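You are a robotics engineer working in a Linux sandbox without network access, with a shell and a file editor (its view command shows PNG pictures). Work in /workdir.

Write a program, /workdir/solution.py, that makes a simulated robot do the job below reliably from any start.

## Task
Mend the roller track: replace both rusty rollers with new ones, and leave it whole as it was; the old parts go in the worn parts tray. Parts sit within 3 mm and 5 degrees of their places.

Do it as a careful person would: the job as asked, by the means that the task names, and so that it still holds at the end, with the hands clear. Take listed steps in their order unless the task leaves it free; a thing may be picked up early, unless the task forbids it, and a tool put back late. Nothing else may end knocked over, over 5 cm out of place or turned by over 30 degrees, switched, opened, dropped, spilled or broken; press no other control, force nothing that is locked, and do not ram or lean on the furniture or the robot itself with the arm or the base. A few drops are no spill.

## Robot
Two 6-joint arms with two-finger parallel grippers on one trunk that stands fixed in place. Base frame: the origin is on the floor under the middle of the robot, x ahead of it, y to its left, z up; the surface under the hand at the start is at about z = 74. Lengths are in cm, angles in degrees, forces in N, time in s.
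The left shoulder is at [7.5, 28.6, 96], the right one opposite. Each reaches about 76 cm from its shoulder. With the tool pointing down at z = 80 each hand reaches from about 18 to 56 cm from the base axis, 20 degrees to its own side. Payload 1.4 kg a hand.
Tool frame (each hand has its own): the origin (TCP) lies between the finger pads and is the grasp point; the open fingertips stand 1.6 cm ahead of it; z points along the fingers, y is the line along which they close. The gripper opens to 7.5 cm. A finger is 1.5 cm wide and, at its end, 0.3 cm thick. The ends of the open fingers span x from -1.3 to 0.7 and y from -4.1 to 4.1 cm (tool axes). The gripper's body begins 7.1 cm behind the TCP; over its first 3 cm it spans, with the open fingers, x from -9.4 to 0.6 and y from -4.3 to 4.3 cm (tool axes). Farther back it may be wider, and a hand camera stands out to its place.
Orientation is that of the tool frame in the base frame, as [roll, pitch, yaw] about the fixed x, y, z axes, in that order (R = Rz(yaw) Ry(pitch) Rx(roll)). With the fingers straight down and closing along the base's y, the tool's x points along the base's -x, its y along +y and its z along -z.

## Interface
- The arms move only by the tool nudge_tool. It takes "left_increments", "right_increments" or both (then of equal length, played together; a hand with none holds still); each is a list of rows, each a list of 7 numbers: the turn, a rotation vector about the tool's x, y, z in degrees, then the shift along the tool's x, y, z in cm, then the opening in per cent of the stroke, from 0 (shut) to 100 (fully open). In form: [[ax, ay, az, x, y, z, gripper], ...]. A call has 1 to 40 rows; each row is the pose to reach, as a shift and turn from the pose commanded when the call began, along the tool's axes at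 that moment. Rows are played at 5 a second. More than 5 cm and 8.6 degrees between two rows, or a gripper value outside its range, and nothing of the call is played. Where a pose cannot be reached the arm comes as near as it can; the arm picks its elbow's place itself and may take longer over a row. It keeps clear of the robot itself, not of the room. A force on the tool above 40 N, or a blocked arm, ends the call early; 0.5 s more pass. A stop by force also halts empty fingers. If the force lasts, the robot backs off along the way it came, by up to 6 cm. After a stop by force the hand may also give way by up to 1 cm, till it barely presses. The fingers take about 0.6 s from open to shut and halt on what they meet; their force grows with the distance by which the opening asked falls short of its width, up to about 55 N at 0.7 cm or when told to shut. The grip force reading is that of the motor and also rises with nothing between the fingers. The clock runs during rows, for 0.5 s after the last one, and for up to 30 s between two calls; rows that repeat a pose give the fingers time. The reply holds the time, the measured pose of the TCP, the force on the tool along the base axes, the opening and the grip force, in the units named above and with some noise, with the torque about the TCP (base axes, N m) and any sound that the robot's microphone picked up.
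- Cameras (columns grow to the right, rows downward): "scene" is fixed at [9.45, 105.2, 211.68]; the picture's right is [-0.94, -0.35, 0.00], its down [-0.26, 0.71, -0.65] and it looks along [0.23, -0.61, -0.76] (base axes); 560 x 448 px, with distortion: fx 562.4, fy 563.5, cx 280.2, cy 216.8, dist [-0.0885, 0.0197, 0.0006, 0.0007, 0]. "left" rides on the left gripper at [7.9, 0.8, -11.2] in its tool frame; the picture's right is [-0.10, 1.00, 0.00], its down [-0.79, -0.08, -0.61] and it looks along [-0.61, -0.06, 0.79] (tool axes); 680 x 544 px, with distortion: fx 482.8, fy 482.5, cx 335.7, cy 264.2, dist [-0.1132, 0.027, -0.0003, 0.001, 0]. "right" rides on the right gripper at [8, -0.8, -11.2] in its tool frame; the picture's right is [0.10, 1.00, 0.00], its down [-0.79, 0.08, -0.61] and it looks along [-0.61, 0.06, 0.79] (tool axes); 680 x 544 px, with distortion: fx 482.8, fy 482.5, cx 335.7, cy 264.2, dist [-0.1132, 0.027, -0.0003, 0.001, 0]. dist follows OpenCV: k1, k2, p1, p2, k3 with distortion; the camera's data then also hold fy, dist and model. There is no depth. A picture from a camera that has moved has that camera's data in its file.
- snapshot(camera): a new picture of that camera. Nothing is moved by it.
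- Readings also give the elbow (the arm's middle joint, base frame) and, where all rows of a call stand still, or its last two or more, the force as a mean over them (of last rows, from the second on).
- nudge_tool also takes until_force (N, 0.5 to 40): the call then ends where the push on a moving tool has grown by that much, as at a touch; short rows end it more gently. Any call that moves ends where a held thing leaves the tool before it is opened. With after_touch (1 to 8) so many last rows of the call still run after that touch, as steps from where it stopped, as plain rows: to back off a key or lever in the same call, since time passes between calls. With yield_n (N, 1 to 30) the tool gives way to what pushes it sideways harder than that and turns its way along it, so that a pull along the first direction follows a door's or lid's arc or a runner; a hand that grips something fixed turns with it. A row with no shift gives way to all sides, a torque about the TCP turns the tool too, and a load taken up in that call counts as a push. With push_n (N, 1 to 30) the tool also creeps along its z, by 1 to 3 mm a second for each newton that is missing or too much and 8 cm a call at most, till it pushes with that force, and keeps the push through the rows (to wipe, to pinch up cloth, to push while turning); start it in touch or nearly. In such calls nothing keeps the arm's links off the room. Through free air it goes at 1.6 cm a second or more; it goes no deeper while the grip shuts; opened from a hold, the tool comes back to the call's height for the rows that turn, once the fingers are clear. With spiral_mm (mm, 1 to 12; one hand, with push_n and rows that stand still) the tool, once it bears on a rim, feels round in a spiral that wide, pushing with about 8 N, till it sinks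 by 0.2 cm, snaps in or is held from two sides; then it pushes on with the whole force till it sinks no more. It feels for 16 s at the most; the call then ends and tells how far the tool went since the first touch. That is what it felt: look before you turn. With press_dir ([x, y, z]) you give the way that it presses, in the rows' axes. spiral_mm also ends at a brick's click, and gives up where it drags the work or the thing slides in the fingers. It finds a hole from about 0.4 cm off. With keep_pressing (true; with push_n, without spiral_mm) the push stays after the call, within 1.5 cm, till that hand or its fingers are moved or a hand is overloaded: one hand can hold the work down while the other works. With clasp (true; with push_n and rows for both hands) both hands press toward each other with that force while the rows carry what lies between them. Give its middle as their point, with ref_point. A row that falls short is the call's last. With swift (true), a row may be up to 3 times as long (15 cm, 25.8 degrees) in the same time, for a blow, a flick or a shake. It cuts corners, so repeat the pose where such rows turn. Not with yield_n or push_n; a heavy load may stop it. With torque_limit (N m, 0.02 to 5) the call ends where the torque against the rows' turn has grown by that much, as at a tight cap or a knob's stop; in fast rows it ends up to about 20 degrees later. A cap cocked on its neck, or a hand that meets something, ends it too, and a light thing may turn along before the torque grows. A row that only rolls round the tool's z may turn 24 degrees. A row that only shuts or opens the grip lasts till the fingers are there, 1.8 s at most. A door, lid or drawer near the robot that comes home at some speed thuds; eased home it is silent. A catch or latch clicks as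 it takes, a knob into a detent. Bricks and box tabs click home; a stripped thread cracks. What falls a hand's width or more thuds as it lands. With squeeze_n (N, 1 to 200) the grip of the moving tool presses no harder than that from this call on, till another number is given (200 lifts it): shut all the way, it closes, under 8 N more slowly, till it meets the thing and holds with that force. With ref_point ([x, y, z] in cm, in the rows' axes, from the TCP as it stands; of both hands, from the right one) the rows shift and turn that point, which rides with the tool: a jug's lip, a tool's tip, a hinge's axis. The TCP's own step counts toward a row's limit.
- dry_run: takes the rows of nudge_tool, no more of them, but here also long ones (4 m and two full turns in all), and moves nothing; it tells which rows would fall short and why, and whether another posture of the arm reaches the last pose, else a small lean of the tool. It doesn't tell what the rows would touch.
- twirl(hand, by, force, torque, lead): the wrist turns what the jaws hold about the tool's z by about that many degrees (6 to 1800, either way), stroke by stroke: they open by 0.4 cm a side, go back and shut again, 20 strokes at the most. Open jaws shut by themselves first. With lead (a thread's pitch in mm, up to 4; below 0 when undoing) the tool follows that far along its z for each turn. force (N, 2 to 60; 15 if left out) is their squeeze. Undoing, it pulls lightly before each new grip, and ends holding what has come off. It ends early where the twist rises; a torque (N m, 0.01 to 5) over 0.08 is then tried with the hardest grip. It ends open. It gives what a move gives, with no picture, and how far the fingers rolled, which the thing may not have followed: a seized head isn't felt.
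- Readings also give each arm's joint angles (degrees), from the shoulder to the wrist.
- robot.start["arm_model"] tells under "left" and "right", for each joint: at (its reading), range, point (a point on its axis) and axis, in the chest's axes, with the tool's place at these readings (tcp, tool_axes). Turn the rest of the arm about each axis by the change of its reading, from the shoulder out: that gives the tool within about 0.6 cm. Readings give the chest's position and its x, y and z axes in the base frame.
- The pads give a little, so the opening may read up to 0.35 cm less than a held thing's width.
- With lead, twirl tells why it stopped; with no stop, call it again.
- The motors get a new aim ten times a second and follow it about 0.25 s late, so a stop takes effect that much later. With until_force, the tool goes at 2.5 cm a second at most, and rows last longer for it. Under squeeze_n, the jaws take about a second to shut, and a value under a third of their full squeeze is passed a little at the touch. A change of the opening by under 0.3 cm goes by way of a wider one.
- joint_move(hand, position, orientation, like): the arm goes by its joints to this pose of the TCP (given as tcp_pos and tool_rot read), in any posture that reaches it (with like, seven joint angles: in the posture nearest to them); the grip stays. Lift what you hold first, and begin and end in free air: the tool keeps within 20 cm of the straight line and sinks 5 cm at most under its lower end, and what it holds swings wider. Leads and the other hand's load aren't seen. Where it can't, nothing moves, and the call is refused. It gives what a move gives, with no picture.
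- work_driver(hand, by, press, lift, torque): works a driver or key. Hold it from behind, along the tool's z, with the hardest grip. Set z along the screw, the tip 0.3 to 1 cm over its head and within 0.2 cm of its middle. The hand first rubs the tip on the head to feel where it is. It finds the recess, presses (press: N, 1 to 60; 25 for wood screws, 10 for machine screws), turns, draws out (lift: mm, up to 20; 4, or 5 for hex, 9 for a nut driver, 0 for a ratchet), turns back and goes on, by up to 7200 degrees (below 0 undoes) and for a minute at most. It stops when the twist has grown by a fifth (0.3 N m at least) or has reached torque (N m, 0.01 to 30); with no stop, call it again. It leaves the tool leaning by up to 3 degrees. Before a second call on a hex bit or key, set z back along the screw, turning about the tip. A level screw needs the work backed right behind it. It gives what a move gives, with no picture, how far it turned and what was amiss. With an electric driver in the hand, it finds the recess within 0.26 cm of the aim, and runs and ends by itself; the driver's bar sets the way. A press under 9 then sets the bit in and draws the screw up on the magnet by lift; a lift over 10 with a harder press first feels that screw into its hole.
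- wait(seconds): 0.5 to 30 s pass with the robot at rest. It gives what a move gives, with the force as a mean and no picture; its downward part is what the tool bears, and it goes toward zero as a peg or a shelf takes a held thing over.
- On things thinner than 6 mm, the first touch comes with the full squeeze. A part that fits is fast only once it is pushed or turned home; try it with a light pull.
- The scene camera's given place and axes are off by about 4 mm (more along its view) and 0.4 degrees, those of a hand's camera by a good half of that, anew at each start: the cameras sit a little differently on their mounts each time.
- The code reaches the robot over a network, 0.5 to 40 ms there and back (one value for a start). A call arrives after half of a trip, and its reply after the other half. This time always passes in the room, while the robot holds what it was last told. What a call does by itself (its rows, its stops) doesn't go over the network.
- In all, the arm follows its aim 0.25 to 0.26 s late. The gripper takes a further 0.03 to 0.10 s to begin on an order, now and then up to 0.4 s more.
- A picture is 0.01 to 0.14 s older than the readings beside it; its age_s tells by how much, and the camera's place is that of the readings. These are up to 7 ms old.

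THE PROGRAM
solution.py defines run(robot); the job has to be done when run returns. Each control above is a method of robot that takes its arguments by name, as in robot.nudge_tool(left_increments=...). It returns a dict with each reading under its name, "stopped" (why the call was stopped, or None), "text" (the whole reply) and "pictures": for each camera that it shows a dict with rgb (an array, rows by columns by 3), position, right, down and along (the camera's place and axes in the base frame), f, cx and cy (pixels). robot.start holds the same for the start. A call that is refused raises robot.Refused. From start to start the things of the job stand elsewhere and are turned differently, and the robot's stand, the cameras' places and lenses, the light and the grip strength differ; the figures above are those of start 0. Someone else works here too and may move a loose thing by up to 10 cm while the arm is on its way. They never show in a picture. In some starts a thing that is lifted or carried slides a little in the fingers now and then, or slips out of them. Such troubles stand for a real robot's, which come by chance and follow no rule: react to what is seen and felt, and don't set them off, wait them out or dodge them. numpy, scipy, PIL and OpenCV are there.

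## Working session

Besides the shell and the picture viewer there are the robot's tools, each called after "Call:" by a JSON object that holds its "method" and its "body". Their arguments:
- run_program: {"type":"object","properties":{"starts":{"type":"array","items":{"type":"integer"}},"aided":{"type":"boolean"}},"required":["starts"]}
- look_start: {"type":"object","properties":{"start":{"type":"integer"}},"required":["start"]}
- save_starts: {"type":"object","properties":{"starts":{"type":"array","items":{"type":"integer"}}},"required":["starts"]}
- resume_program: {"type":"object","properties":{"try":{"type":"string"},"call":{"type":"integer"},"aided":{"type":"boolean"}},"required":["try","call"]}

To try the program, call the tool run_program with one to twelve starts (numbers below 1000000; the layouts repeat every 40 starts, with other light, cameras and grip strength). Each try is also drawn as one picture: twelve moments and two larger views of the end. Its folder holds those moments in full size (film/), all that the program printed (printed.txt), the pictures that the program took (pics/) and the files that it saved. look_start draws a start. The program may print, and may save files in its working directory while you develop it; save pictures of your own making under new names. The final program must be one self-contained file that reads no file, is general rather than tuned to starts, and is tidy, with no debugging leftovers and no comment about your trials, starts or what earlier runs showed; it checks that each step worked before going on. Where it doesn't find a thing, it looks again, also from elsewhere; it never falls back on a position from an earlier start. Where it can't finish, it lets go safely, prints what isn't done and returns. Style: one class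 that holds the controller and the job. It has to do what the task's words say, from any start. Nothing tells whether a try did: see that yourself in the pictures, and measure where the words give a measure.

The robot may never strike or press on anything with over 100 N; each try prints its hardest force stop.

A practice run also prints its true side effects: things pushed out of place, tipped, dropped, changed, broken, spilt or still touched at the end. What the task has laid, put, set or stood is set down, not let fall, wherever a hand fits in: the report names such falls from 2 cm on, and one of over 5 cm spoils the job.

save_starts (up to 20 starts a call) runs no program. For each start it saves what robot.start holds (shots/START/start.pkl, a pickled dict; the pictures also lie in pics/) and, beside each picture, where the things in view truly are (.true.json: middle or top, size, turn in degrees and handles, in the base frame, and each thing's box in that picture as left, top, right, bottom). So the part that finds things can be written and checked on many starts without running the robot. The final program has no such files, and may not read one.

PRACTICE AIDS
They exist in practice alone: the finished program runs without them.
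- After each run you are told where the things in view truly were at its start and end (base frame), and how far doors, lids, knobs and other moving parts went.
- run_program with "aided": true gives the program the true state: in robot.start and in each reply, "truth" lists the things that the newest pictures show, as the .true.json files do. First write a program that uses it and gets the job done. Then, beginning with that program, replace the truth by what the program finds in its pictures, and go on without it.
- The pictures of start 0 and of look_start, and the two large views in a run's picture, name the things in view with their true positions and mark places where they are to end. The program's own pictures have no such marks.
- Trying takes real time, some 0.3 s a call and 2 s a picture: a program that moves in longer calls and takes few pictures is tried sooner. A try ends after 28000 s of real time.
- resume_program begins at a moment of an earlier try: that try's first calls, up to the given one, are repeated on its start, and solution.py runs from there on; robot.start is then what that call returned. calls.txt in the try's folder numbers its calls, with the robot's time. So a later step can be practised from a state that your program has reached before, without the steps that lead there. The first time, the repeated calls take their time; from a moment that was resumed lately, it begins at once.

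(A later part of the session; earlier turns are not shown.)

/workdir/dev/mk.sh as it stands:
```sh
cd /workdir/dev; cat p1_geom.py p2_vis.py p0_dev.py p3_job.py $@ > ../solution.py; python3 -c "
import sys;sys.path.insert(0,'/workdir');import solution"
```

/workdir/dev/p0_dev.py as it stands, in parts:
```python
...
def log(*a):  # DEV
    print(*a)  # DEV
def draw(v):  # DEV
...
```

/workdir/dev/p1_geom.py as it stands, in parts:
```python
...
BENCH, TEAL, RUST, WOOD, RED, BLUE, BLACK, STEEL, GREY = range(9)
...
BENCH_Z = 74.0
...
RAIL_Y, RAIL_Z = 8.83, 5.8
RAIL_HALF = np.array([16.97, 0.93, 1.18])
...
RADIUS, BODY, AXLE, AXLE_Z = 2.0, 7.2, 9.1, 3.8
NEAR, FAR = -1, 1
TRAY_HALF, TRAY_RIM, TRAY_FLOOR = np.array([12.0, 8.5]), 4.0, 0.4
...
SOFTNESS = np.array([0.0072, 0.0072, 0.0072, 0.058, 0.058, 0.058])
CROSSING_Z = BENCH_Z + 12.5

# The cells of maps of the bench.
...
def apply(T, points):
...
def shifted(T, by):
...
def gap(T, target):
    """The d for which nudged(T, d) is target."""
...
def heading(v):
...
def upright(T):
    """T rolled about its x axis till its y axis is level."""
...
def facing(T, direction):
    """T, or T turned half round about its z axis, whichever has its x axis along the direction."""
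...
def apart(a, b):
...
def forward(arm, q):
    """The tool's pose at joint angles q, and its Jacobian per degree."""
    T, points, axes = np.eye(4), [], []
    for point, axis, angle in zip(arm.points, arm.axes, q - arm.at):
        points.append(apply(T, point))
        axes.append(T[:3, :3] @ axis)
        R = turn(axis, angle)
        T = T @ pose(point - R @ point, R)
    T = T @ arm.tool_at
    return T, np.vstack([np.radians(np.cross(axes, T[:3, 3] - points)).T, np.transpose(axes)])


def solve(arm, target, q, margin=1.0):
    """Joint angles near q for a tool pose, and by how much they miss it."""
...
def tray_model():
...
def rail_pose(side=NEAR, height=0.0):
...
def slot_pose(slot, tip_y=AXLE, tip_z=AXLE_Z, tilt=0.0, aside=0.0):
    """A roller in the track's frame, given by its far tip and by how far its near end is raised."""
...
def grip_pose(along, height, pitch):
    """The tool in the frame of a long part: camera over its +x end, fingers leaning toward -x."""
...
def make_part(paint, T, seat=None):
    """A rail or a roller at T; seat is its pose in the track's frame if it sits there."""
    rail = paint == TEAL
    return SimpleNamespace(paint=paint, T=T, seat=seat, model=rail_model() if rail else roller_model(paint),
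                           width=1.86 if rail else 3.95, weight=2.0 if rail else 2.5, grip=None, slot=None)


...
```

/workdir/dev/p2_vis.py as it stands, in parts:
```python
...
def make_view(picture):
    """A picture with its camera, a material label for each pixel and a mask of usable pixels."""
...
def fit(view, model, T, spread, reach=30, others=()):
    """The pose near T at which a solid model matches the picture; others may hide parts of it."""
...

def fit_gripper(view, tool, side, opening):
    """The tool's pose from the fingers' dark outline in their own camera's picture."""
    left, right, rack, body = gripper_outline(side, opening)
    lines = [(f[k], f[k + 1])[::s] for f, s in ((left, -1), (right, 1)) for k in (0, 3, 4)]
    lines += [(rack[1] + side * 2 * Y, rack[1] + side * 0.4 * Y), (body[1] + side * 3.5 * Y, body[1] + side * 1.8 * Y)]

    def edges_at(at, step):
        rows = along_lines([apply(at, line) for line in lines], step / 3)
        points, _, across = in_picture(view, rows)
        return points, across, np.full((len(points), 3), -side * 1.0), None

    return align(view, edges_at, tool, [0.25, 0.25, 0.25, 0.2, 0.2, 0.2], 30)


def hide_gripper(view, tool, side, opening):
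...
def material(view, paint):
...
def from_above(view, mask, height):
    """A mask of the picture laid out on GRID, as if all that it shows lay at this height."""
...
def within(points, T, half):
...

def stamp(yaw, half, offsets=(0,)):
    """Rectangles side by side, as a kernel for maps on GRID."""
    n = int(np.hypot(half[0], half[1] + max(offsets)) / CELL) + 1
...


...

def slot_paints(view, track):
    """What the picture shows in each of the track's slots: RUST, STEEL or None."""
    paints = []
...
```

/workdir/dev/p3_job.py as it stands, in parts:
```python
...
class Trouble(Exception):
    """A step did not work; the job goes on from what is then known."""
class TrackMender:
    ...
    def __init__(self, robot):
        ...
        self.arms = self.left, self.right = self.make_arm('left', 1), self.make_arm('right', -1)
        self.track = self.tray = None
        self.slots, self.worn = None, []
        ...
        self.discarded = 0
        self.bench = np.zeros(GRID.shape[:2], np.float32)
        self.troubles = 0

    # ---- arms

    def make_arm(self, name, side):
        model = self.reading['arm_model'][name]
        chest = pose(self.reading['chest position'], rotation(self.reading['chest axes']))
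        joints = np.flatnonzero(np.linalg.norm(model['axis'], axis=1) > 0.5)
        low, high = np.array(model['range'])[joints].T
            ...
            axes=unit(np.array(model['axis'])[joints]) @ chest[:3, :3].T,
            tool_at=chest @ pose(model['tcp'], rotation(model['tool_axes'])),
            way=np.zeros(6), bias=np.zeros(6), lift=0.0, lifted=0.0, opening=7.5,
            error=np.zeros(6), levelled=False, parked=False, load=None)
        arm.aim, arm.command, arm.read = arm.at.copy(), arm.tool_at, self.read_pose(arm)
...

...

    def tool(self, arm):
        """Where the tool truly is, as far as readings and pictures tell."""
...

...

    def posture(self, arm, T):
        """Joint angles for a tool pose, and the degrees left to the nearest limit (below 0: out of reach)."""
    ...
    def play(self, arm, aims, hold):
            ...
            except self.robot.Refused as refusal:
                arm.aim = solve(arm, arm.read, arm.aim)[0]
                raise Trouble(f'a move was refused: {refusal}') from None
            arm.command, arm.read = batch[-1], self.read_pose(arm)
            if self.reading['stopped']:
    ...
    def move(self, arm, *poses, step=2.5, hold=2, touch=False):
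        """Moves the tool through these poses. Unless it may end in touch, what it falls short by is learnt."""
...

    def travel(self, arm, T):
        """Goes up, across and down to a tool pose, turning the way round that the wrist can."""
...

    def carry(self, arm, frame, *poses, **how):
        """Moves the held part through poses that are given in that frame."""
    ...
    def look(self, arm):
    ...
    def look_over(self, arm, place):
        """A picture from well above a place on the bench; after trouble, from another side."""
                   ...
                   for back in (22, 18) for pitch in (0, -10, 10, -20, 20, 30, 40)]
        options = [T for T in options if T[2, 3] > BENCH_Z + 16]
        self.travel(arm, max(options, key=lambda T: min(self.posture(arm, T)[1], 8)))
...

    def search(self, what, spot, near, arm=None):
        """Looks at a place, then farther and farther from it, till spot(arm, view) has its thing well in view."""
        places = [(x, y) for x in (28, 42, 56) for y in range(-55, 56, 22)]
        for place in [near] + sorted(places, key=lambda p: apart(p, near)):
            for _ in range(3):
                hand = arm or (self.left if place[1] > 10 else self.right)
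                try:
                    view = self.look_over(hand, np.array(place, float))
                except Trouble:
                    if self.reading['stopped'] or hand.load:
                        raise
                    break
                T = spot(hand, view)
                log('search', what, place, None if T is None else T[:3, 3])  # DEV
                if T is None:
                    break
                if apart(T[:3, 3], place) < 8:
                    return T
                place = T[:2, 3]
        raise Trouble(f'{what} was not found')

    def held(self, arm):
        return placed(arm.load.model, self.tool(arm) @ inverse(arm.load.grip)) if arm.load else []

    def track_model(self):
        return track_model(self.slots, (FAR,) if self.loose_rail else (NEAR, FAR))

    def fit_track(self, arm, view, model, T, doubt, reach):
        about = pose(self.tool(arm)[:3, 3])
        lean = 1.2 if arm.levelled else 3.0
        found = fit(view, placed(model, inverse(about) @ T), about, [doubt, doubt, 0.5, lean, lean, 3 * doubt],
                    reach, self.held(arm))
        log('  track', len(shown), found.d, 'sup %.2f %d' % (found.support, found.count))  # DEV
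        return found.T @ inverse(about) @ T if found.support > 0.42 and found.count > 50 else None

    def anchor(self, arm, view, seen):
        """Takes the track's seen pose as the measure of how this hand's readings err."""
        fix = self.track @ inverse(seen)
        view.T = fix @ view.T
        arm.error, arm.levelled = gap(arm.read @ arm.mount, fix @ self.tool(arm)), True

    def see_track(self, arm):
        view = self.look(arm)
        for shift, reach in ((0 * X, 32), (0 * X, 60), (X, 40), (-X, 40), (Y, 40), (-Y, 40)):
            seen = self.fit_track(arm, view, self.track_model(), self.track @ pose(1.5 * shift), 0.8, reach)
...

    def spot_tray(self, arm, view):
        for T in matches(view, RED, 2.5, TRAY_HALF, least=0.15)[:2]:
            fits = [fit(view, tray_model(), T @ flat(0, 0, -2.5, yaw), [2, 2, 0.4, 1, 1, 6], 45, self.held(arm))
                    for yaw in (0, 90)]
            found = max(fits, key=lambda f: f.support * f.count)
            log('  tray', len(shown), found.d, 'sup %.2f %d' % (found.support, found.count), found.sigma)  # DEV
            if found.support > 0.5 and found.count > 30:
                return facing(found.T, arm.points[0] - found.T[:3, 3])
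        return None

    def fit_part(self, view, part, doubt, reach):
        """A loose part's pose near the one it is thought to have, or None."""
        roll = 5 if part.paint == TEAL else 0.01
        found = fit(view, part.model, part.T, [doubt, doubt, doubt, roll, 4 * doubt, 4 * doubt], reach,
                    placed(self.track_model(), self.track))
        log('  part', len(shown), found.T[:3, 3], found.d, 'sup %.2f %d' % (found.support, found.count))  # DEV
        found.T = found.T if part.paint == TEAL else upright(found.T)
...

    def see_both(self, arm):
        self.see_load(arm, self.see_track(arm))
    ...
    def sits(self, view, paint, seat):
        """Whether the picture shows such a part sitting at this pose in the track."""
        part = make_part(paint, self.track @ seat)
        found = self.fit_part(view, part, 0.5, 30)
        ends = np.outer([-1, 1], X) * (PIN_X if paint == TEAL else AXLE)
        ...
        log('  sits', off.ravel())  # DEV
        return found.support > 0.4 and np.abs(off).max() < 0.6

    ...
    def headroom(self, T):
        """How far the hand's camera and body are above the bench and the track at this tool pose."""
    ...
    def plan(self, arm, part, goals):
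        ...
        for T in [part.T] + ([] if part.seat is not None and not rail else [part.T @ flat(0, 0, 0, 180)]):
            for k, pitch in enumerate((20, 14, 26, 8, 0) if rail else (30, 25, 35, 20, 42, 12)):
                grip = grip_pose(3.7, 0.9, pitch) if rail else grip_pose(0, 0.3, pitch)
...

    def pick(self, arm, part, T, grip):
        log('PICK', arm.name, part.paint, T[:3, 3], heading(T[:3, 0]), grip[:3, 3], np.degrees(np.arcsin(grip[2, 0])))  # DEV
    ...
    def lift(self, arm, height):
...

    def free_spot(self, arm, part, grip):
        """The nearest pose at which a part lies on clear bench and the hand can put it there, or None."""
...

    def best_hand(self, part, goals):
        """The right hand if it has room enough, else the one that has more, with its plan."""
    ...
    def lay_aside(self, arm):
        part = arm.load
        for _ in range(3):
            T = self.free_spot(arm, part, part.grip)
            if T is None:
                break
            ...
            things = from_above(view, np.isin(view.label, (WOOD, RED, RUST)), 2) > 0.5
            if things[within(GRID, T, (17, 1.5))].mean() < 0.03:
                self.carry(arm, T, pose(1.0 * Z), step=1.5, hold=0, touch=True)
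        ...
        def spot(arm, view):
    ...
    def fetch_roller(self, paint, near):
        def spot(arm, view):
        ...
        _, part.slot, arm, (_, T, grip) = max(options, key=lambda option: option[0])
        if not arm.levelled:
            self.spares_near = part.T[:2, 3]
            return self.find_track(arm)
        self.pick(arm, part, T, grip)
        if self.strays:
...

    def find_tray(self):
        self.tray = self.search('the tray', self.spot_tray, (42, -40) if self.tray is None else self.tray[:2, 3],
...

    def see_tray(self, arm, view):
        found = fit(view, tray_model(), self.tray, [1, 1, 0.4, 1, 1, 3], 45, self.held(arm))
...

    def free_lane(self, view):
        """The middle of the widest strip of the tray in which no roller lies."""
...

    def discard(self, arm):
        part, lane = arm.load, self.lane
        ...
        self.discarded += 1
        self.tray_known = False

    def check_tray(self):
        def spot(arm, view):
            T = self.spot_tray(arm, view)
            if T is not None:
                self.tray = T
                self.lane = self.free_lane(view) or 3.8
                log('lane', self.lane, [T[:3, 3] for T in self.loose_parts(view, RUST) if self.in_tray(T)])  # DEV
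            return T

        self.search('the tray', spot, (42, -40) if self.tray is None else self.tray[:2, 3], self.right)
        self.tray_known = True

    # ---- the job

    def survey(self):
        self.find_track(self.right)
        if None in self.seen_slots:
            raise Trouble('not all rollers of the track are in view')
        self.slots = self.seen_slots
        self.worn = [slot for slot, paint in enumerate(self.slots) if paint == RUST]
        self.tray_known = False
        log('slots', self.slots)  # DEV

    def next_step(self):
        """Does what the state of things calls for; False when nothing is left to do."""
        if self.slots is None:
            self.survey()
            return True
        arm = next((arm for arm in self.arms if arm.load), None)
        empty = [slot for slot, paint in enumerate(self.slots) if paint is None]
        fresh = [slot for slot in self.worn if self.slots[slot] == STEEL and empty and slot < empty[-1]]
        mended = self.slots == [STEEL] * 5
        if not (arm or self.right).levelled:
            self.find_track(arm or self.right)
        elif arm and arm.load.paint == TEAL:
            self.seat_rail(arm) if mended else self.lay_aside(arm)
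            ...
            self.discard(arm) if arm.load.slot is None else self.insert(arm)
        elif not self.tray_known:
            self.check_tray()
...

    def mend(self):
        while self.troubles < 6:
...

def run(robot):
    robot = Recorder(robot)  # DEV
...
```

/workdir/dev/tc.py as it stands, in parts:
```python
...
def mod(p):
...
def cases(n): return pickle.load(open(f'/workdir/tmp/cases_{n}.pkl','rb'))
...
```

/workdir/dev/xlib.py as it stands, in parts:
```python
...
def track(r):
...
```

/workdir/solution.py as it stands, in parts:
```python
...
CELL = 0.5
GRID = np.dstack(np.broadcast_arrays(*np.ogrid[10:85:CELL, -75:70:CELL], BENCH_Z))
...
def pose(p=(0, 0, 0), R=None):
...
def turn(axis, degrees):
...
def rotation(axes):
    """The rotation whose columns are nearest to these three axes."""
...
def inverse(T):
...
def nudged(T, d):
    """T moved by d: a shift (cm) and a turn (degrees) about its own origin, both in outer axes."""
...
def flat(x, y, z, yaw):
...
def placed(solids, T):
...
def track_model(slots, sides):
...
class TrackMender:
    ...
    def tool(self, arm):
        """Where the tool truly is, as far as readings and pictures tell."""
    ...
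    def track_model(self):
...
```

View /workdir/tmp/m.png

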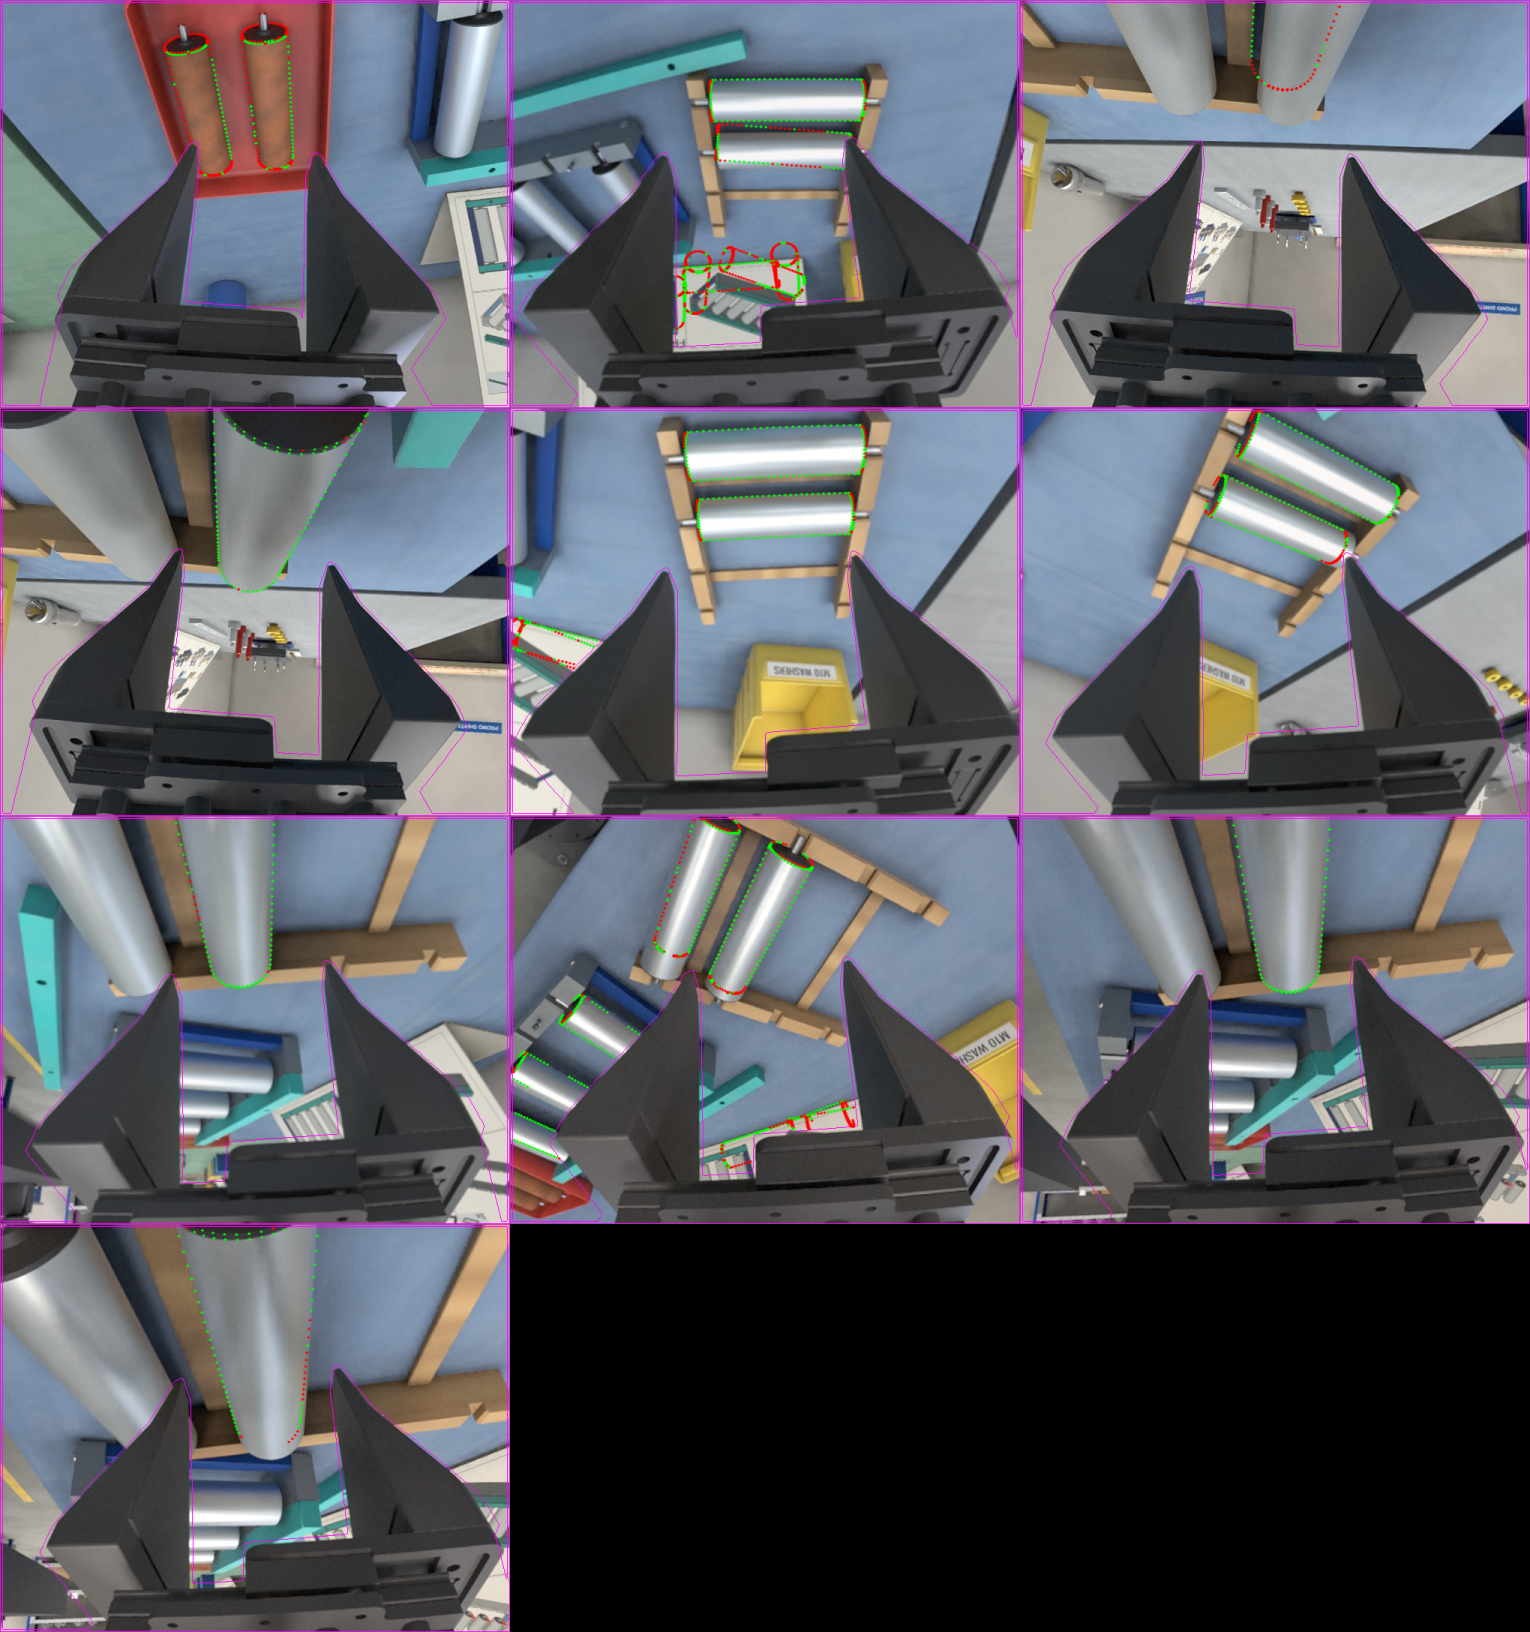

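```bash
cd /workdir/dev; python3 - <<'E'
s=open('p2_vis.py').read()
a=s.index('def fit_gripper')
s=s[:a]+'''def best_fit(view, model, T, spread, others, enough, tries=12):
    """The best of several fits, begun farther and farther from T till one has enough support."""
    best = None
    for d in np.random.default_rng(0).normal(size=(tries, 6)) * spread * np.sqrt(np.arange(tries) / 8)[:, None]:
        marks = getattr(view, 'marks', [])  # DEV
        found = fit(view, model, T @ nudged(np.eye(4), d), spread, 32, others)
        found.marks, view.marks = getattr(view, 'marks', [])[len(marks):], marks  # DEV
        if best is None or found.support * found.count > best.support * best.count:
            best = found
        if best.support > enough:
            break
    view.marks = view.marks + best.marks  # DEV
    return best


'''+s[a:]
a=s.index('def stamp');b=s.index('def slot_paints')
s=s[:a]+'''def stamp(yaw, half, centres=((0, 0),)):
    """Like rectangles around these centres, all turned by yaw, as a kernel for maps on GRID."""
    n = int(np.linalg.norm(np.abs(centres).max(0) + half) / CELL) + 1
    cells = np.dstack([*np.mgrid[-n:n + 1, -n:n + 1] * CELL, np.zeros((2 * n + 1, 2 * n + 1))])
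    return np.any([within(cells, flat(0, 0, 0, yaw) @ pose((x, y, 0)), half) for x, y in centres], 0).astype(np.float32)


def matches(view, layers, least, yaws=range(-180, 0, 4)):
    """Poses on the bench, best first, at which a pattern stands out in the picture.

    Each of its layers has a material, a height, and the half size and the centres of its rectangles.
    """
    scores = np.zeros((len(yaws), *GRID.shape[:2]))
    for paint, height, half, centres in layers:
        hit, seen = from_above(view, material(view, paint), height), from_above(view, view.clear, height)
        for score, yaw in zip(scores, yaws):
            kernels = [stamp(yaw, np.add(half, more), centres) for more in (0, 0.8, 2.0)]
            core, inner, outer = (cv2.filter2D(image, -1, kernel, borderType=cv2.BORDER_CONSTANT)
                                  for image, kernel in zip((1.6 * hit - 0.6 * seen, hit, hit), kernels))
            score += core / kernels[0].sum() - (outer - inner) / (kernels[2].sum() - kernels[1].sum())
    best, way, out = scores.max(0) / len(layers), scores.argmax(0), []
    while best.max() > least and len(out) < 6:
        cell = np.unravel_index(best.argmax(), best.shape)
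        out.append(pose(GRID[cell], turn(Z, yaws[way[cell]])))
        view.scores = getattr(view, 'scores', []) + [best.max()]  # DEV
        best[within(GRID, out[-1], (5, 3))] = 0
    return out


'''+s[b:]
open('p2_vis.py','w').write(s)
s=open('p0_dev.py').read()
s=s.replace("    print(*a)  # DEV","    with open('dev.txt', 'a') as f: print(*a, file=f)  # DEV")
open('p0_dev.py','w').write(s)
E
sh mk.sh; cat > tc5.py <<'E'
from tc import *
import glob
S=mod('/workdir/solution.py');ims=[]
import rp
for run in ('007_start0','007_start1','007_start2'):
  cs=cases(run);c=[c for c in cs if c['kind']=='track' and c['slots']][0];track=c['track']
  st,calls=pickle.load(open(glob.glob('/workdir/runs/'+run+'*')[0]+'/log.pkl','rb'))
  snaps=[(k['camera'],r['pictures'][k['camera']]) for n,k,r in calls if n=='snapshot']
  for n,(cam,p) in enumerate(snaps[:33],1):
    if cam!='left': continue
    v=S.make_view(p);T=v.T
    lens=S.pose([7.9,.8,-11.2],S.rotation([[-.1,1,0],[-.79,-.08,-.61],[-.61,-.06,.79]]));tool=T@S.inverse(lens)
    S.hide_gripper(v,tool,1,7.5)
    slots=[7,None,7,None,7]
    t=time.time()
    ms=S.matches(v,[(S.TEAL,6.5,(17,1.2),[(0,S.RAIL_Y)]),(S.STEEL,5.3,(1.3,7),[((k-2)*6.6,0) for k in (0,2,4)])],.08,range(-150,-28,4))
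    out=[]
    for M,sc in zip(ms[:3],getattr(v,'scores',[])):
        about=S.pose(tool[:3,3]);f=S.fit(v,S.placed(S.track_model(slots,(1,)),S.inverse(about)@M),about,[1.2,1.2,.5,3,3,3.6],30)
        out.append('%.2f %s %.2f/%d'%(sc,(S.inverse(track)@f.T@S.inverse(about)@M)[:3,3],f.support,f.count))
    print(run,n,'%.1fs'%(time.time()-t),*out,sep=' | ')
E
python3 tc5.py
```

```text
007_start0 | 14 | 1.0s | 0.22 [-14.4  -24.27  -1.88] 0.37/132 | 0.21 [ 1.18  1.37 -0.76] 0.47/162 | 0.18 [14.34  2.82 -1.53] 0.73/134
007_start0 | 15 | 1.4s | 0.66 [2.31 0.24 0.  ] 0.78/791 | 0.39 [15.55  0.27  0.27] 0.50/502 | 0.37 [-10.89   0.25  -0.3 ] 0.69/462
007_start0 | 16 | 1.3s | 0.73 [2.3  0.35 0.07] 0.77/690 | 0.46 [15.55  0.47  0.33] 0.57/519 | 0.43 [-10.87   0.28  -0.25] 0.69/344
007_start0 | 17 | 1.1s | 0.26 [ 1.21  1.26 -0.29] 0.72/355 | 0.25 [13.81  0.44  0.7 ] 0.38/99 | 0.24 [-13.74 -24.27  -1.73] 0.40/161
007_start1 | 15 | 1.0s | 0.29 [ 1.05 -0.32 -0.52] 0.75/381 | 0.15 [13.83 -0.84  0.15] 0.51/109 | 0.12 [14.17  0.63 -0.79] 0.43/87
007_start1 | 16 | 0.6s
007_start1 | 17 | 1.4s | 0.62 [ 0.3   0.07 -0.48] 0.85/809 | 0.38 [-12.89   0.38  -0.26] 0.72/429 | 0.35 [13.56 -0.18 -0.76] 0.59/557
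007_start1 | 18 | 0.7s | 0.09 [-12.29   9.02   1.34] 0.15/54
007_start1 | 19 | 0.6s
007_start1 | 20 | 1.0s | 0.22 [ 0.83 -0.89  0.36] 0.33/90 | 0.18 [-13.79 -24.49  -4.29] 0.47/125 | 0.16 [ 1.5  -0.22 -0.07] 0.74/223
007_start1 | 21 | 1.1s | 0.46 [ 0.97 -0.19  0.12] 0.72/343 | 0.18 [13.   -0.65  0.19] 0.46/190 | 0.18 [-12.44  -1.17   0.28] 0.28/167
007_start1 | 22 | 1.0s | 0.22 [ 1.17 -0.1  -0.71] 0.78/303 | 0.13 [ 1.16 -0.15 -0.64] 0.77/300 | 0.11 [-3.85 24.98 -1.74] 0.20/56
007_start1 | 23 | 0.9s | 0.10 [-12.69  12.15   0.81] 0.13/45 | 0.09 [-16.81  33.65   1.14] 0.33/32 | 0.09 [-9.1  32.07  0.82] 0.11/42
007_start1 | 24 | 0.6s
007_start1 | 25 | 1.0s | 0.21 [ 1.02 -0.62  0.1 ] 0.31/87 | 0.17 [-13.81 -25.84   0.55] 0.44/95 | 0.16 [ 1.48 -0.29 -0.03] 0.71/213
007_start1 | 26 | 1.2s | 0.46 [ 0.91 -0.19  0.16] 0.76/361 | 0.19 [12.59 -0.71  0.22] 0.43/179 | 0.18 [-13.46  -1.33   0.25] 0.23/145
007_start2 | 15 | 1.0s | 0.19 [-0.42  1.97  0.67] 0.27/94 | 0.17 [ 0.37 -1.47 -0.42] 0.80/203 | 0.13 [25.27 40.27 -1.09] 0.25/49
007_start2 | 16 | 1.2s | 0.57 [ 0.3   0.27 -0.14] 0.70/652 | 0.33 [ 0.48  1.69 -1.8 ] 0.28/257 | 0.30 [-12.87   0.76  -0.06] 0.62/350
007_start2 | 17 | 1.1s | 0.53 [ 0.59  0.46 -0.11] 0.76/601 | 0.33 [ 0.59  0.46 -0.11] 0.76/601 | 0.31 [-12.59   0.95  -0.04] 0.69/314
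007_start2 | 18 | 1.2s | 0.50 [ 0.    0.51 -0.14] 0.71/521 | 0.37 [ 0.    0.51 -0.14] 0.71/519 | 0.29 [13.22  0.08 -0.28] 0.51/454
007_start2 | 19 | 1.2s | 0.44 [ 0.39 -0.61 -0.48] 0.71/575 | 0.27 [ 0.39 -0.62 -0.47] 0.72/576 | 0.21 [12.77 -1.61  0.19] 0.47/238
007_start2 | 20 | 1.0s | 0.50 [-0.01 -0.55 -0.38] 0.76/595 | 0.31 [-0.15  2.25 -0.33] 0.15/118 | 0.28 [13.23 -0.96 -0.49] 0.59/314
007_start2 | 21 | 1.0s | 0.60 [ 0.41  0.15 -0.13] 0.69/640 | 0.32 [ 0.96  2.13 -1.48] 0.20/175 | 0.32 [-12.75   0.66  -0.09] 0.62/350
007_start2 | 22 | 0.8s | 0.29 [-0.5   0.48 -0.14] 0.71/189 | 0.17 [12.69  0.08 -0.17] 0.37/161 | 0.17 [ 0.46  6.34 -0.82] 0.26/106
007_start2 | 23 | 1.0s | 0.58 [ 0.34  0.17 -0.13] 0.70/684 | 0.33 [ 0.89  1.89 -1.25] 0.19/170 | 0.30 [-12.83   0.67  -0.1 ] 0.61/348
007_start2 | 24 | 0.8s | 0.21 [1.04 1.51 0.25] 0.85/198 | 0.14 [1.04 1.51 0.22] 0.84/195 | 0.12 [1.04 1.51 0.26] 0.85/197
007_start2 | 25 | 0.7s | 0.15 [0.15 1.51 0.12] 0.78/109 | 0.14 [-0.77  5.76  0.42] 0.20/31 | 0.09 [0.12 1.45 0.2 ] 0.79/110
007_start2 | 26 | 0.8s | 0.27 [-3.33  6.18 -3.46] 0.35/178 | 0.23 [-8.37  5.68 -2.28] 0.31/177 | 0.23 [-0.51 -0.49 -0.4 ] 0.73/209
007_start2 | 27 | 1.0s | 0.55 [ 0.06  0.19 -0.11] 0.70/613 | 0.31 [13.31 -0.27 -0.26] 0.55/465 | 0.30 [-13.11   0.67  -0.  ] 0.57/312
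007_start2 | 28 | 0.7s | 0.12 [-0.95 42.59  0.25] 0.11/20 | 0.11 [-17.39  41.08   0.43] 0.12/33 | 0.10 [11.59 44.41  0.44] 0.10/20
007_start2 | 29 | 0.7s | 0.12 [11.29 38.15 -3.23] 0.16/20 | 0.12 [-14.67  47.9   -0.95] 0.18/51 | 0.12 [-0.79 43.32 -3.17] 0.17/22
007_start2 | 30 | 0.8s | 0.15 [-5.79 45.55 -0.15] 0.17/33 | 0.14 [ 6.35 38.27 -0.49] 0.13/29 | 0.12 [ 2.79 34.02 -2.01] 0.19/45
007_start2 | 31 | 0.5s
007_start2 | 32 | 0.5s
007_start2 | 33 | 0.5s
```

```bash
cd /workdir/dev; python3 - <<'E'
s=open('p3_job.py').read()
def sub(a,b,new):
    global s
    i=s.index(a);j=s.index(b,i+1)
    s=s[:i]+new+s[j:]
def rep(a,b):
    global s
    assert s.count(a)==1,(a,s.count(a))
    s=s.replace(a,b)
sub("        self.track = self.tray = None","    # ---- arms",'''        self.bench = np.zeros(GRID.shape[:2], np.float32)
        self.track = self.slots = self.worn = None
        self.loose_rail = None
        self.tray = self.lane = None
        self.spares_near = np.array([40.0, 28.0])
        self.strays = []
        self.discarded = self.troubles = 0

''')
sub("    def tool(self, arm):","    def posture(",'''    def as_true(self, arm, T):
        """Where the tool truly is when it is read at T, as far as the pictures have told."""
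        return nudged(T @ arm.mount, arm.error)

    def as_read(self, arm, T):
        return nudged(T, -arm.error) @ inverse(arm.mount)

    def tool(self, arm):
        return self.as_true(arm, arm.read)

    def tool_at(self, arm, q):
        return self.as_true(arm, forward(arm, q)[0])

    def aimed(self, arm):
        return self.tool_at(arm, arm.aim)

''')
rep("""                arm.aim = solve(arm, arm.read, arm.aim)[0]
                arm.command = forward(arm, arm.aim + arm.bias)[0]
""","""                arm.aim, arm.command = solve(arm, arm.read, arm.aim)[0], arm.read
""")
sub("    def travel(","    def carry(",'''    def cross(self, arm, T):
        """Goes up, across by the joints and down to a tool pose, keeping what the hand holds above the bench's things."""
        ends = apply(inverse(arm.load.grip), np.outer([-1, 1], X) * arm.load.reach) if arm.load else np.zeros((1, 3))

        def raised(P):
            return shifted(P, Z * max(0, CROSSING_Z - apply(P, ends)[:, 2].min()))

        start = solve(arm, self.as_read(arm, raised(self.aimed(arm))), arm.aim)[0]
        end = self.posture(arm, raised(T))[0]
        path = [self.tool_at(arm, q) for q in np.linspace(start, end, 2 + int(np.abs(end - start).max() / 14))]
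        path[1:-1] = [raised(P) for P in path[1:-1]]
        self.move(arm, *path, T, step=3.0 if arm.load else 4.0)

    def park(self, arm):
        if not arm.parked:
            self.cross(arm, flat(26, 42 * arm.side, BENCH_Z + 26, 180 + 25 * arm.side) @ grip_pose(0, 0, 0))
            arm.parked = True

    def travel(self, arm, T):
        self.park(self.left if arm is self.right else self.right)
        self.cross(arm, T)

''')
sub("        options = [T for T in options if T[2, 3] > BENCH_Z + 16]","    def search(",'''        postures = [self.posture(arm, T) for T in options if T[2, 3] > BENCH_Z + 16]
        self.travel(arm, self.tool_at(arm, max(postures, key=lambda posture: min(posture[1], 8))[0]))
        view = self.look(arm)
        if arm.levelled:
            self.note_bench(view)
        return view

''')
sub("    def search(","    def spot_tray(",'''    def search(self, what, spot, near, arm=None):
        """Looks at a place, then farther and farther from it, till spot(arm, view) has its thing well in view."""
        places = [(x, y) for x in (28, 46) for y in range(-55, 56, 22)]
        for place in [near] + sorted(places, key=lambda p: apart(p, near)):
            for _ in range(3):
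                hand = arm or (self.left if place[1] > 10 else self.right)
                T = spot(hand, self.look_over(hand, np.array(place, float)))
                log('search', what, len(shown), place, None if T is None else T[:3, 3])  # DEV
                if T is None:
                    break
                if apart(T[:3, 3], place) < 8:
                    return T
                place = T[:2, 3]
        raise Trouble(f'{what} was not found')

    def note_bench(self, view):
        self.bench[from_above(view, view.bench, 0) > 0.6] = 1

    def held(self, arm):
        return placed(arm.load.model, self.tool(arm) @ inverse(arm.load.grip)) if arm.load else []

    def rails(self):
        return (FAR,) if self.loose_rail else (NEAR, FAR)

    def scene(self):
        return placed(track_model(self.slots, self.rails()), self.track)

    def fit_track(self, arm, view, T, doubt, reach):
        """Fits the track near T; the fit turns about the tool, because that is how the readings err."""
        about = pose(self.tool(arm)[:3, 3])
        model = placed(track_model(self.slots or slot_paints(view, T), self.rails()), inverse(about) @ T)
        lean = 1.2 if arm.levelled else 3.0
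        found = fit(view, model, about, [doubt, doubt, 0.5, lean, lean, 3 * doubt], reach, self.held(arm))
        log('  track', len(shown), found.d, 'sup %.2f %d' % (found.support, found.count))  # DEV
        found.T = found.T @ inverse(about) @ T
        return found

    def track_matches(self, view):
        layers = [(TEAL, 6.5, (17, 1.2), [(0, side * RAIL_Y) for side in self.rails()])]
        if self.slots:
            layers.append((STEEL, 5.3, (1.3, 7), [slot_pose(k)[:2, 3] for k in range(5) if self.slots[k] == STEEL]))
        return matches(view, layers, 0.12)[:4]

    def anchor(self, arm, view, seen):
        """Takes the track's seen pose as the measure of how this hand's readings err."""
        fix = self.track @ inverse(seen)
        view.T = fix @ view.T
        arm.error, arm.levelled = gap(arm.read @ arm.mount, fix @ self.tool(arm)), True

    def see_track(self, arm):
        """A picture from nearby that shows the track where it is known to be."""
        view = self.look(arm)
        starts = [(0 * X, 32), (0 * X, 60)] + [(shift, 40) for shift in (X, -X, Y, -Y, Z / 2, -Z / 2)]
        fits = []
        for shift, reach in starts:
            fits.append(self.fit_track(arm, view, self.track @ pose(1.5 * shift), 0.8, reach))
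            if fits[-1].support > 0.6:
                break
        found = max(fits, key=merit)
        if found.support < 0.5 or found.count < 80:
            arm.levelled = False
            raise Trouble('the track is not where it was')
        self.anchor(arm, view, found.T)
        return view

    def spot_track(self, arm, view):
        found = max((self.fit_track(arm, view, T, 1.2, 30) for T in self.track_matches(view)), key=merit, default=None)
        if found is None or found.support < 0.55 or found.count < 120:
            return None
        about = pose(self.tool(arm)[:3, 3])
        level = about @ pose(R=turn(np.cross(found.T[:3, 2], Z), np.degrees(1))) @ inverse(about) @ found.T
        level = flat(level[0, 3], level[1, 3], BENCH_Z, heading(level[:3, 0]))
        if self.slots is None or np.linalg.norm(gap(level, self.track) * [1, 1, 1, 0, 0, 0.5]) > 5:
            if found.count < 400:
                return level if apart(level[:3, 3], self.tool(arm)[:3, 3]) > 15 and self.slots is None else None
            self.track = level
        self.anchor(arm, view, found.T)
        self.note_bench(view)
        arm.view = view
        return self.track

    def find_track(self, arm):
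        """A picture of the whole track from above."""
        arm.view = None
        self.search('the track', self.spot_track, (42, -6) if self.track is None else self.track[:2, 3], arm)
        if arm.view is None:
            raise Trouble('the track cannot be made out')
        return arm.view

''')
sub("    def spot_tray(","    def see_both(",'''    def fit_part(self, view, part, doubt, tries):
        """The fit of a loose part near the pose that it is thought to have."""
        rail = part.paint == TEAL
        spread = np.array([doubt, doubt, 0.6 * doubt, 3 if rail else 0.01, 3 * doubt, 3 * doubt])
        found = best_fit(view, part.model, part.T, spread, self.scene(), 0.93, tries)
        log('  part', len(shown), found.T[:3, 3], gap(part.T, found.T), 'sup %.2f %d' % (found.support, found.count), found.sigma)  # DEV
        found.T = found.T if rail else upright(found.T)
        return found

    def loose_parts(self, view, paint):
        """The poses of all parts of that kind in view that don't sit in the track."""
        seats = [slot_pose(slot) for slot, there in enumerate(self.slots) if there == paint] + [rail_pose(FAR)]
        half = (17, 1.1) if paint == TEAL else (7, 1.3 if paint == STEEL else 1.8)
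        taken, out = [(self.track @ seat)[:3, 3] for seat in seats], []
        for height in (1.2 if paint == TEAL else 2.6, 7.0):
            for T in matches(view, [(paint, height + 0.8, half, [(0, 0)])], 0.3):
                if T[0, 3] > 68 or any(apart(T[:3, 3], p) < 2 for p in taken):
                    continue
                found = self.fit_part(view, make_part(paint, shifted(T, height * Z)), 1.3, 4)
                if (found.support > 0.62 and found.count > 60 and found.sigma[:3].max() < 0.3
                        and -1 < found.T[2, 3] - BENCH_Z < 11
                        and all(np.linalg.norm(found.T[:3, 3] - p) > 2.5 for p in taken)):
                    out.append(found.T)
                    taken.append(found.T[:3, 3])
            if out:
                break
        return out

    def see_load(self, arm, view):
        """Measures how the part lies in the fingers, in which it may have slid."""
        part = arm.load
        spread = np.array([0.6, 0.05, 0.3, 1.0 if part.paint == TEAL else 0.01, 3.5, 0.4])
        found = best_fit(view, part.model, self.tool(arm) @ inverse(part.grip), spread, self.scene(), 0.67, 40)
        log('  load', len(shown), inverse(found.T)[:3] @ self.tool(arm)[:, 3], np.degrees(np.arcsin((inverse(found.T) @ self.tool(arm))[2, 0])).round(1), 'sup %.2f %d' % (found.support, found.count), found.sigma)  # DEV
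        if found.support > 0.5 and found.count > 25:
            part.grip = inverse(found.T) @ self.tool(arm)

''')
rep("found = self.fit_part(view, part, 0.5, 30)","found = self.fit_part(view, part, 0.4, 4)")
rep("return found.support > 0.4 and","return found.support > 0.55 and")
rep("(30, 25, 35, 20, 42, 12)","(30, 25, 35, 20, 12)")
sub("        view = self.look(arm)\n        for doubt, reach in ((0.6","    def pick(",'''        found = self.fit_part(self.look(arm), part, 1.0, 24)
        if found.support < 0.62 or found.count < 30:
            raise Trouble('the part is not where it was')
        part.T = found.T

''')
sub("    def free_spot(","    def best_hand(",'''    def free_spot(self, arm, part, grip, detour=np.inf):
        """The handiest pose at which a part lies on clear bench and the hand can put it there, or None."""
        room = self.bench * ~within(GRID, self.track, (19, 13.4))
        half, height = ((18, 2.0), RAIL_HALF[2]) if part.paint == TEAL else ((10, 4), RADIUS)
        options = []
        for twist in (0, -12, 12, -25, 25):
            yaw = heading(part.T[:3, 0]) + twist
            kernel = stamp(yaw, half)
            places = GRID[cv2.filter2D(room, -1, kernel / kernel.sum(), borderType=cv2.BORDER_CONSTANT) > 0.99]
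            costs = np.abs(apply(inverse(part.T), places)) @ [1, 0.3, 0] + 0.3 * abs(twist)
            options += [(cost, yaw, *place) for cost, place in zip(costs, places) if cost < detour]
        tried = []
        for _, yaw, x, y, z in sorted(options):
            if len(tried) < 25 and all(apart((x, y), p) > 2.5 for p in tried):
                tried.append((x, y))
                T = flat(x, y, z + height, yaw)
                if self.headroom(T @ grip) > 1 and all(self.posture(arm, shifted(T, up * Z) @ grip)[1] > 3 for up in (0, 11)):
                    return T
        return None

    def take_rail(self):
        part = make_part(TEAL, self.track @ rail_pose(), rail_pose())
        arm, (_, part.T, grip) = self.best_hand(part, [])
        for x, y, detour in ((0, -16, 6), (0, 16, 10), (10, 16, 12), (-10, 16, 12), (0, -22, 20), (26, 0, 30), (-26, 0, 99)):
            if self.free_spot(arm, part, grip, detour) is not None:
                break
            self.look_over(arm, apply(self.track, (x, y, 0)))
        if self.free_spot(arm, part, grip) is None:
            raise Trouble('there is no room to lay the rail down')
        self.pick(arm, part, part.T, grip)
        self.loose_rail, part.seat = part, None
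        self.lift(arm, 4)

''')
rep("""        part = arm.load
        for _ in range(3):
            T = self.free_spot(arm, part, part.grip)""","""        part = arm.load
        part.T = self.tool(arm) @ inverse(part.grip)
        for _ in range(3):
            T = self.free_spot(arm, part, part.grip)""")
rep("things[within(GRID, T, (17, 1.5))]","things[within(GRID, T, (part.reach, part.width / 2 + 0.6))]")
rep("""        if not arm.levelled:
            self.spares_near = part.T[:2, 3]
            return self.find_track(arm)
""","")
sub("    def find_tray(","    def see_tray(",'''    def spot_tray(self, arm, view):
        for T in matches(view, [(RED, 2.5, TRAY_HALF, [(0, 0)])], 0.15)[:2]:
            found = max((fit(view, tray_model(), T @ flat(0, 0, 0, yaw), [2, 2, 0.4, 1, 1, 6], 45, self.held(arm))
                         for yaw in (0, 90)), key=merit)
            log('  tray', len(shown), found.d, 'sup %.2f %d' % (found.support, found.count), found.sigma)  # DEV
            if found.support > 0.5 and found.count > 30:
                self.tray, arm.view = facing(found.T, arm.points[0] - found.T[:3, 3]), view
                return self.tray
        return None

    def find_tray(self):
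        """A picture of the whole tray from above."""
        self.search('the tray', self.spot_tray, (42, -40) if self.tray is None else self.tray[:2, 3], self.right)
        return self.right.view

''')
sub("    def free_lane(","    def discard(",'''    def check_tray(self):
        """Sees that the tray holds what was put in, and notes the middle of its widest free strip."""
        view = self.find_tray()
        rust = (from_above(view, view.label == RUST, 3.0) > 0.5) & within(GRID, self.tray, TRAY_HALF - 0.5)
        log('rust in tray', rust.sum() * CELL ** 2, self.discarded)  # DEV
        self.lane = 3.8
        if self.discarded and rust.sum() * CELL ** 2 < 15:
            raise Trouble('the tray does not show what was put in')
        if self.discarded:
            low, high = np.percentile(apply(inverse(self.tray), GRID[rust])[:, 1], [3, 97])
            self.lane = np.clip((high + TRAY_HALF[1] if low + high < 0 else low - TRAY_HALF[1]) / 2, -5, 5)

''')
rep("        self.tray_known = False\n\n    def check_tray","        self.lane = None\n\n    def check_tray")
i=s.rindex("    def check_tray(self):\n        def spot");j=s.index("    # ---- the job")
s=s[:i]+s[j:]
sub("    def survey(","    def next_step(",'''    def survey(self):
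        slots = slot_paints(self.find_track(self.right), self.track)
        if None in slots:
            raise Trouble('not all rollers of the track are in view')
        self.slots = slots
        self.worn = [slot for slot, paint in enumerate(slots) if paint == RUST]
        log('slots', self.slots)  # DEV

    def inspect(self):
        """The flaws that a last look at the track shows."""
        view = self.find_track(self.right)
        flaws = [f'roller {slot + 1} does not sit in its slot' for slot in range(5) if not self.sits(view, STEEL, slot_pose(slot))]
        return flaws + [f'the {name} rail does not sit on its pins' for name, side in (('near', NEAR), ('far', FAR))
                        if not self.sits(view, TEAL, rail_pose(side))]

''')
rep("""        if not (arm or self.right).levelled:
            self.find_track(arm or self.right)
""","""        lost = [hand for hand in ([arm] if arm else self.arms) if not hand.levelled]
        if lost:
            self.find_track(lost[0])
""")
rep("elif not self.tray_known:","elif self.lane is None:")
sub("    def mend(","def run(",'''    def attempt(self, step, *args):
        """What the step returns, or the trouble that ended it."""
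        try:
            return step(*args)
        except Trouble as trouble:
            print('Trouble:', trouble)
            log('TROUBLE', trouble)  # DEV
            self.troubles += 1
            if step != self.recover:
                self.attempt(self.recover)
            return trouble

    def undone(self):
        if self.slots is None:
            return ['the track was not made out']
        names = {RUST: 'still holds a rusty roller', None: 'is empty'}
        left = [f'slot {slot + 1} {names[paint]}' for slot, paint in enumerate(self.slots) if paint != STEEL]
        left += ['not every rusty roller is in the tray'] * (self.discarded < len(self.worn))
        return left + ['the near rail is off'] * (self.loose_rail is not None)

    def mend(self):
        while self.troubles < MOST_TROUBLES and self.attempt(self.next_step):
            pass
        for arm in self.arms:
            for _ in range(2):
                if arm.load:
                    self.attempt(self.lay_aside, arm)
        flaws = self.undone() or self.attempt(self.inspect)
        for arm in self.arms:
            self.attempt(self.park, arm)
        if isinstance(flaws, Trouble):
            flaws = ['the last look at the track failed']
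        print('Not done: ' + '; '.join(flaws) if flaws else 'The track is mended and the rusty rollers are in the tray.')
        print('END', self.reading['t'], len(shown), self.troubles)  # DEV


''')
rep("error=np.zeros(6), levelled=False, parked=False, load=None)","error=np.zeros(6), levelled=False, parked=False, load=None, view=None)")
s=s.replace("tool_at=chest","home=chest").replace("arm.tool_at","arm.home")
open('p3_job.py','w').write(s)
s=open('p1_geom.py').read()
s=s.replace("arm.tool_at","arm.home").replace("CROSSING_Z = BENCH_Z + 12.5\n","CROSSING_Z = BENCH_Z + 11.5\nMOST_TROUBLES = 6\n")
s=s.replace("width=1.86 if rail else 3.95, weight=2.0 if rail else 2.5, grip=None, slot=None)","width=1.86 if rail else 3.95, reach=RAIL_HALF[0] if rail else AXLE,\n                           weight=2.0 if rail else 2.5, grip=None, slot=None)")
open('p1_geom.py','w').write(s)
s=open('p2_vis.py').read()
s=s.replace("def best_fit(","def merit(found):\n    return found.support * found.count\n\n\ndef best_fit(")
s=s.replace("found.support * found.count > best.support * best.count","merit(found) > merit(best)")
open('p2_vis.py','w').write(s)
E
sh mk.sh; python3 -m pyflakes ../solution.py 2>/dev/null | head; grep -n "def " p3_job.py | wc -l
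```

```text
74
```

```bash
cd /workdir/dev; python3 - <<'E'
s=open('p3_job.py').read()
s=s.replace("return level if apart(level[:3, 3], self.tool(arm)[:3, 3]) > 15 and self.slots is None else None","return level")
open('p3_job.py','w').write(s)
E
sh mk.sh; cat common.py | head -50; python3 -c "
import json
for t in json.load(open('/workdir/shots/0/pics/000_scene.true.json')): print(t)" | cut -c1-260
```

```text
import pickle, json, numpy as np
from scipy.spatial.transform import Rotation as Rot
def start(i): return pickle.load(open(f'/workdir/shots/{i}/start.pkl','rb'))
def truth(i):
    th={}
    for c in ['scene','left','right']:
        for t in json.load(open(f'/workdir/shots/{i}/pics/000_{c}.true.json'))['things']:
            if 'centre' in t: th[(t['name'],tuple(t['centre']))]=t
    return list(th.values())
def one(th,name): 
    l=[t for t in th if t['name']==name]
    return l[0] if l else None
def rot(axis,deg):
    return Rot.from_rotvec(np.array(axis,float)*np.radians(deg)).as_matrix()
class Kin:
    def __init__(s,m,chest=(0,0,96)):
        k=[i for i in range(7) if np.linalg.norm(m['axis'][i])>.5]
        s.k=k
        s.at=np.array(m['at'])[k]; s.rng=np.array(m['range'])[k]
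        s.pt=np.array(m['point'])[k]+chest; s.ax=np.array(m['axis'])[k]; s.ax/=np.linalg.norm(s.ax,axis=1)[:,None]
        s.tcp=np.array(m['tcp'])+chest; s.R=np.array(m['tool_axes']).T
    def fk(s,q,full=False):
        R=np.eye(3);t=np.zeros(3);P=[];A=[]
        for i in range(6):
            P.append(R@s.pt[i]+t);A.append(R@s.ax[i])
            a=s.ax[i];th=np.radians(q[i]-s.at[i]);K=np.array([[0,-a[2],a[1]],[a[2],0,-a[0]],[-a[1],a[0],0]])
            r=np.eye(3)+np.sin(th)*K+(1-np.cos(th))*K@K
            t=R@(s.pt[i]-r@s.pt[i])+t;R=R@r
        if full: return R@s.tcp+t,R@s.R,np.array(P),np.array(A)
        return R@s.tcp+t,R@s.R
    def ik(s,p,R,q=None,margin=2,n=60):
        q=s.at.copy() if q is None else q.copy()
        for it in range(n):
            p0,R0,P,A=s.fk(q,True)
            e=np.r_[p-p0,20*Rot.from_matrix(R@R0.T).as_rotvec()]
            if np.linalg.norm(e)<.01:break
            J=np.vstack([np.cross(A,p0-P).T,20*A.T])
            dq=np.degrees(np.linalg.solve(J.T@J+1.0*np.eye(6),J.T@e))
            dq*=min(1,20/np.abs(dq).max())
            q=np.clip(q+dq,s.rng[:,0]+margin,s.rng[:,1]-margin)
        return q,np.linalg.norm(e)
time_s
things
```

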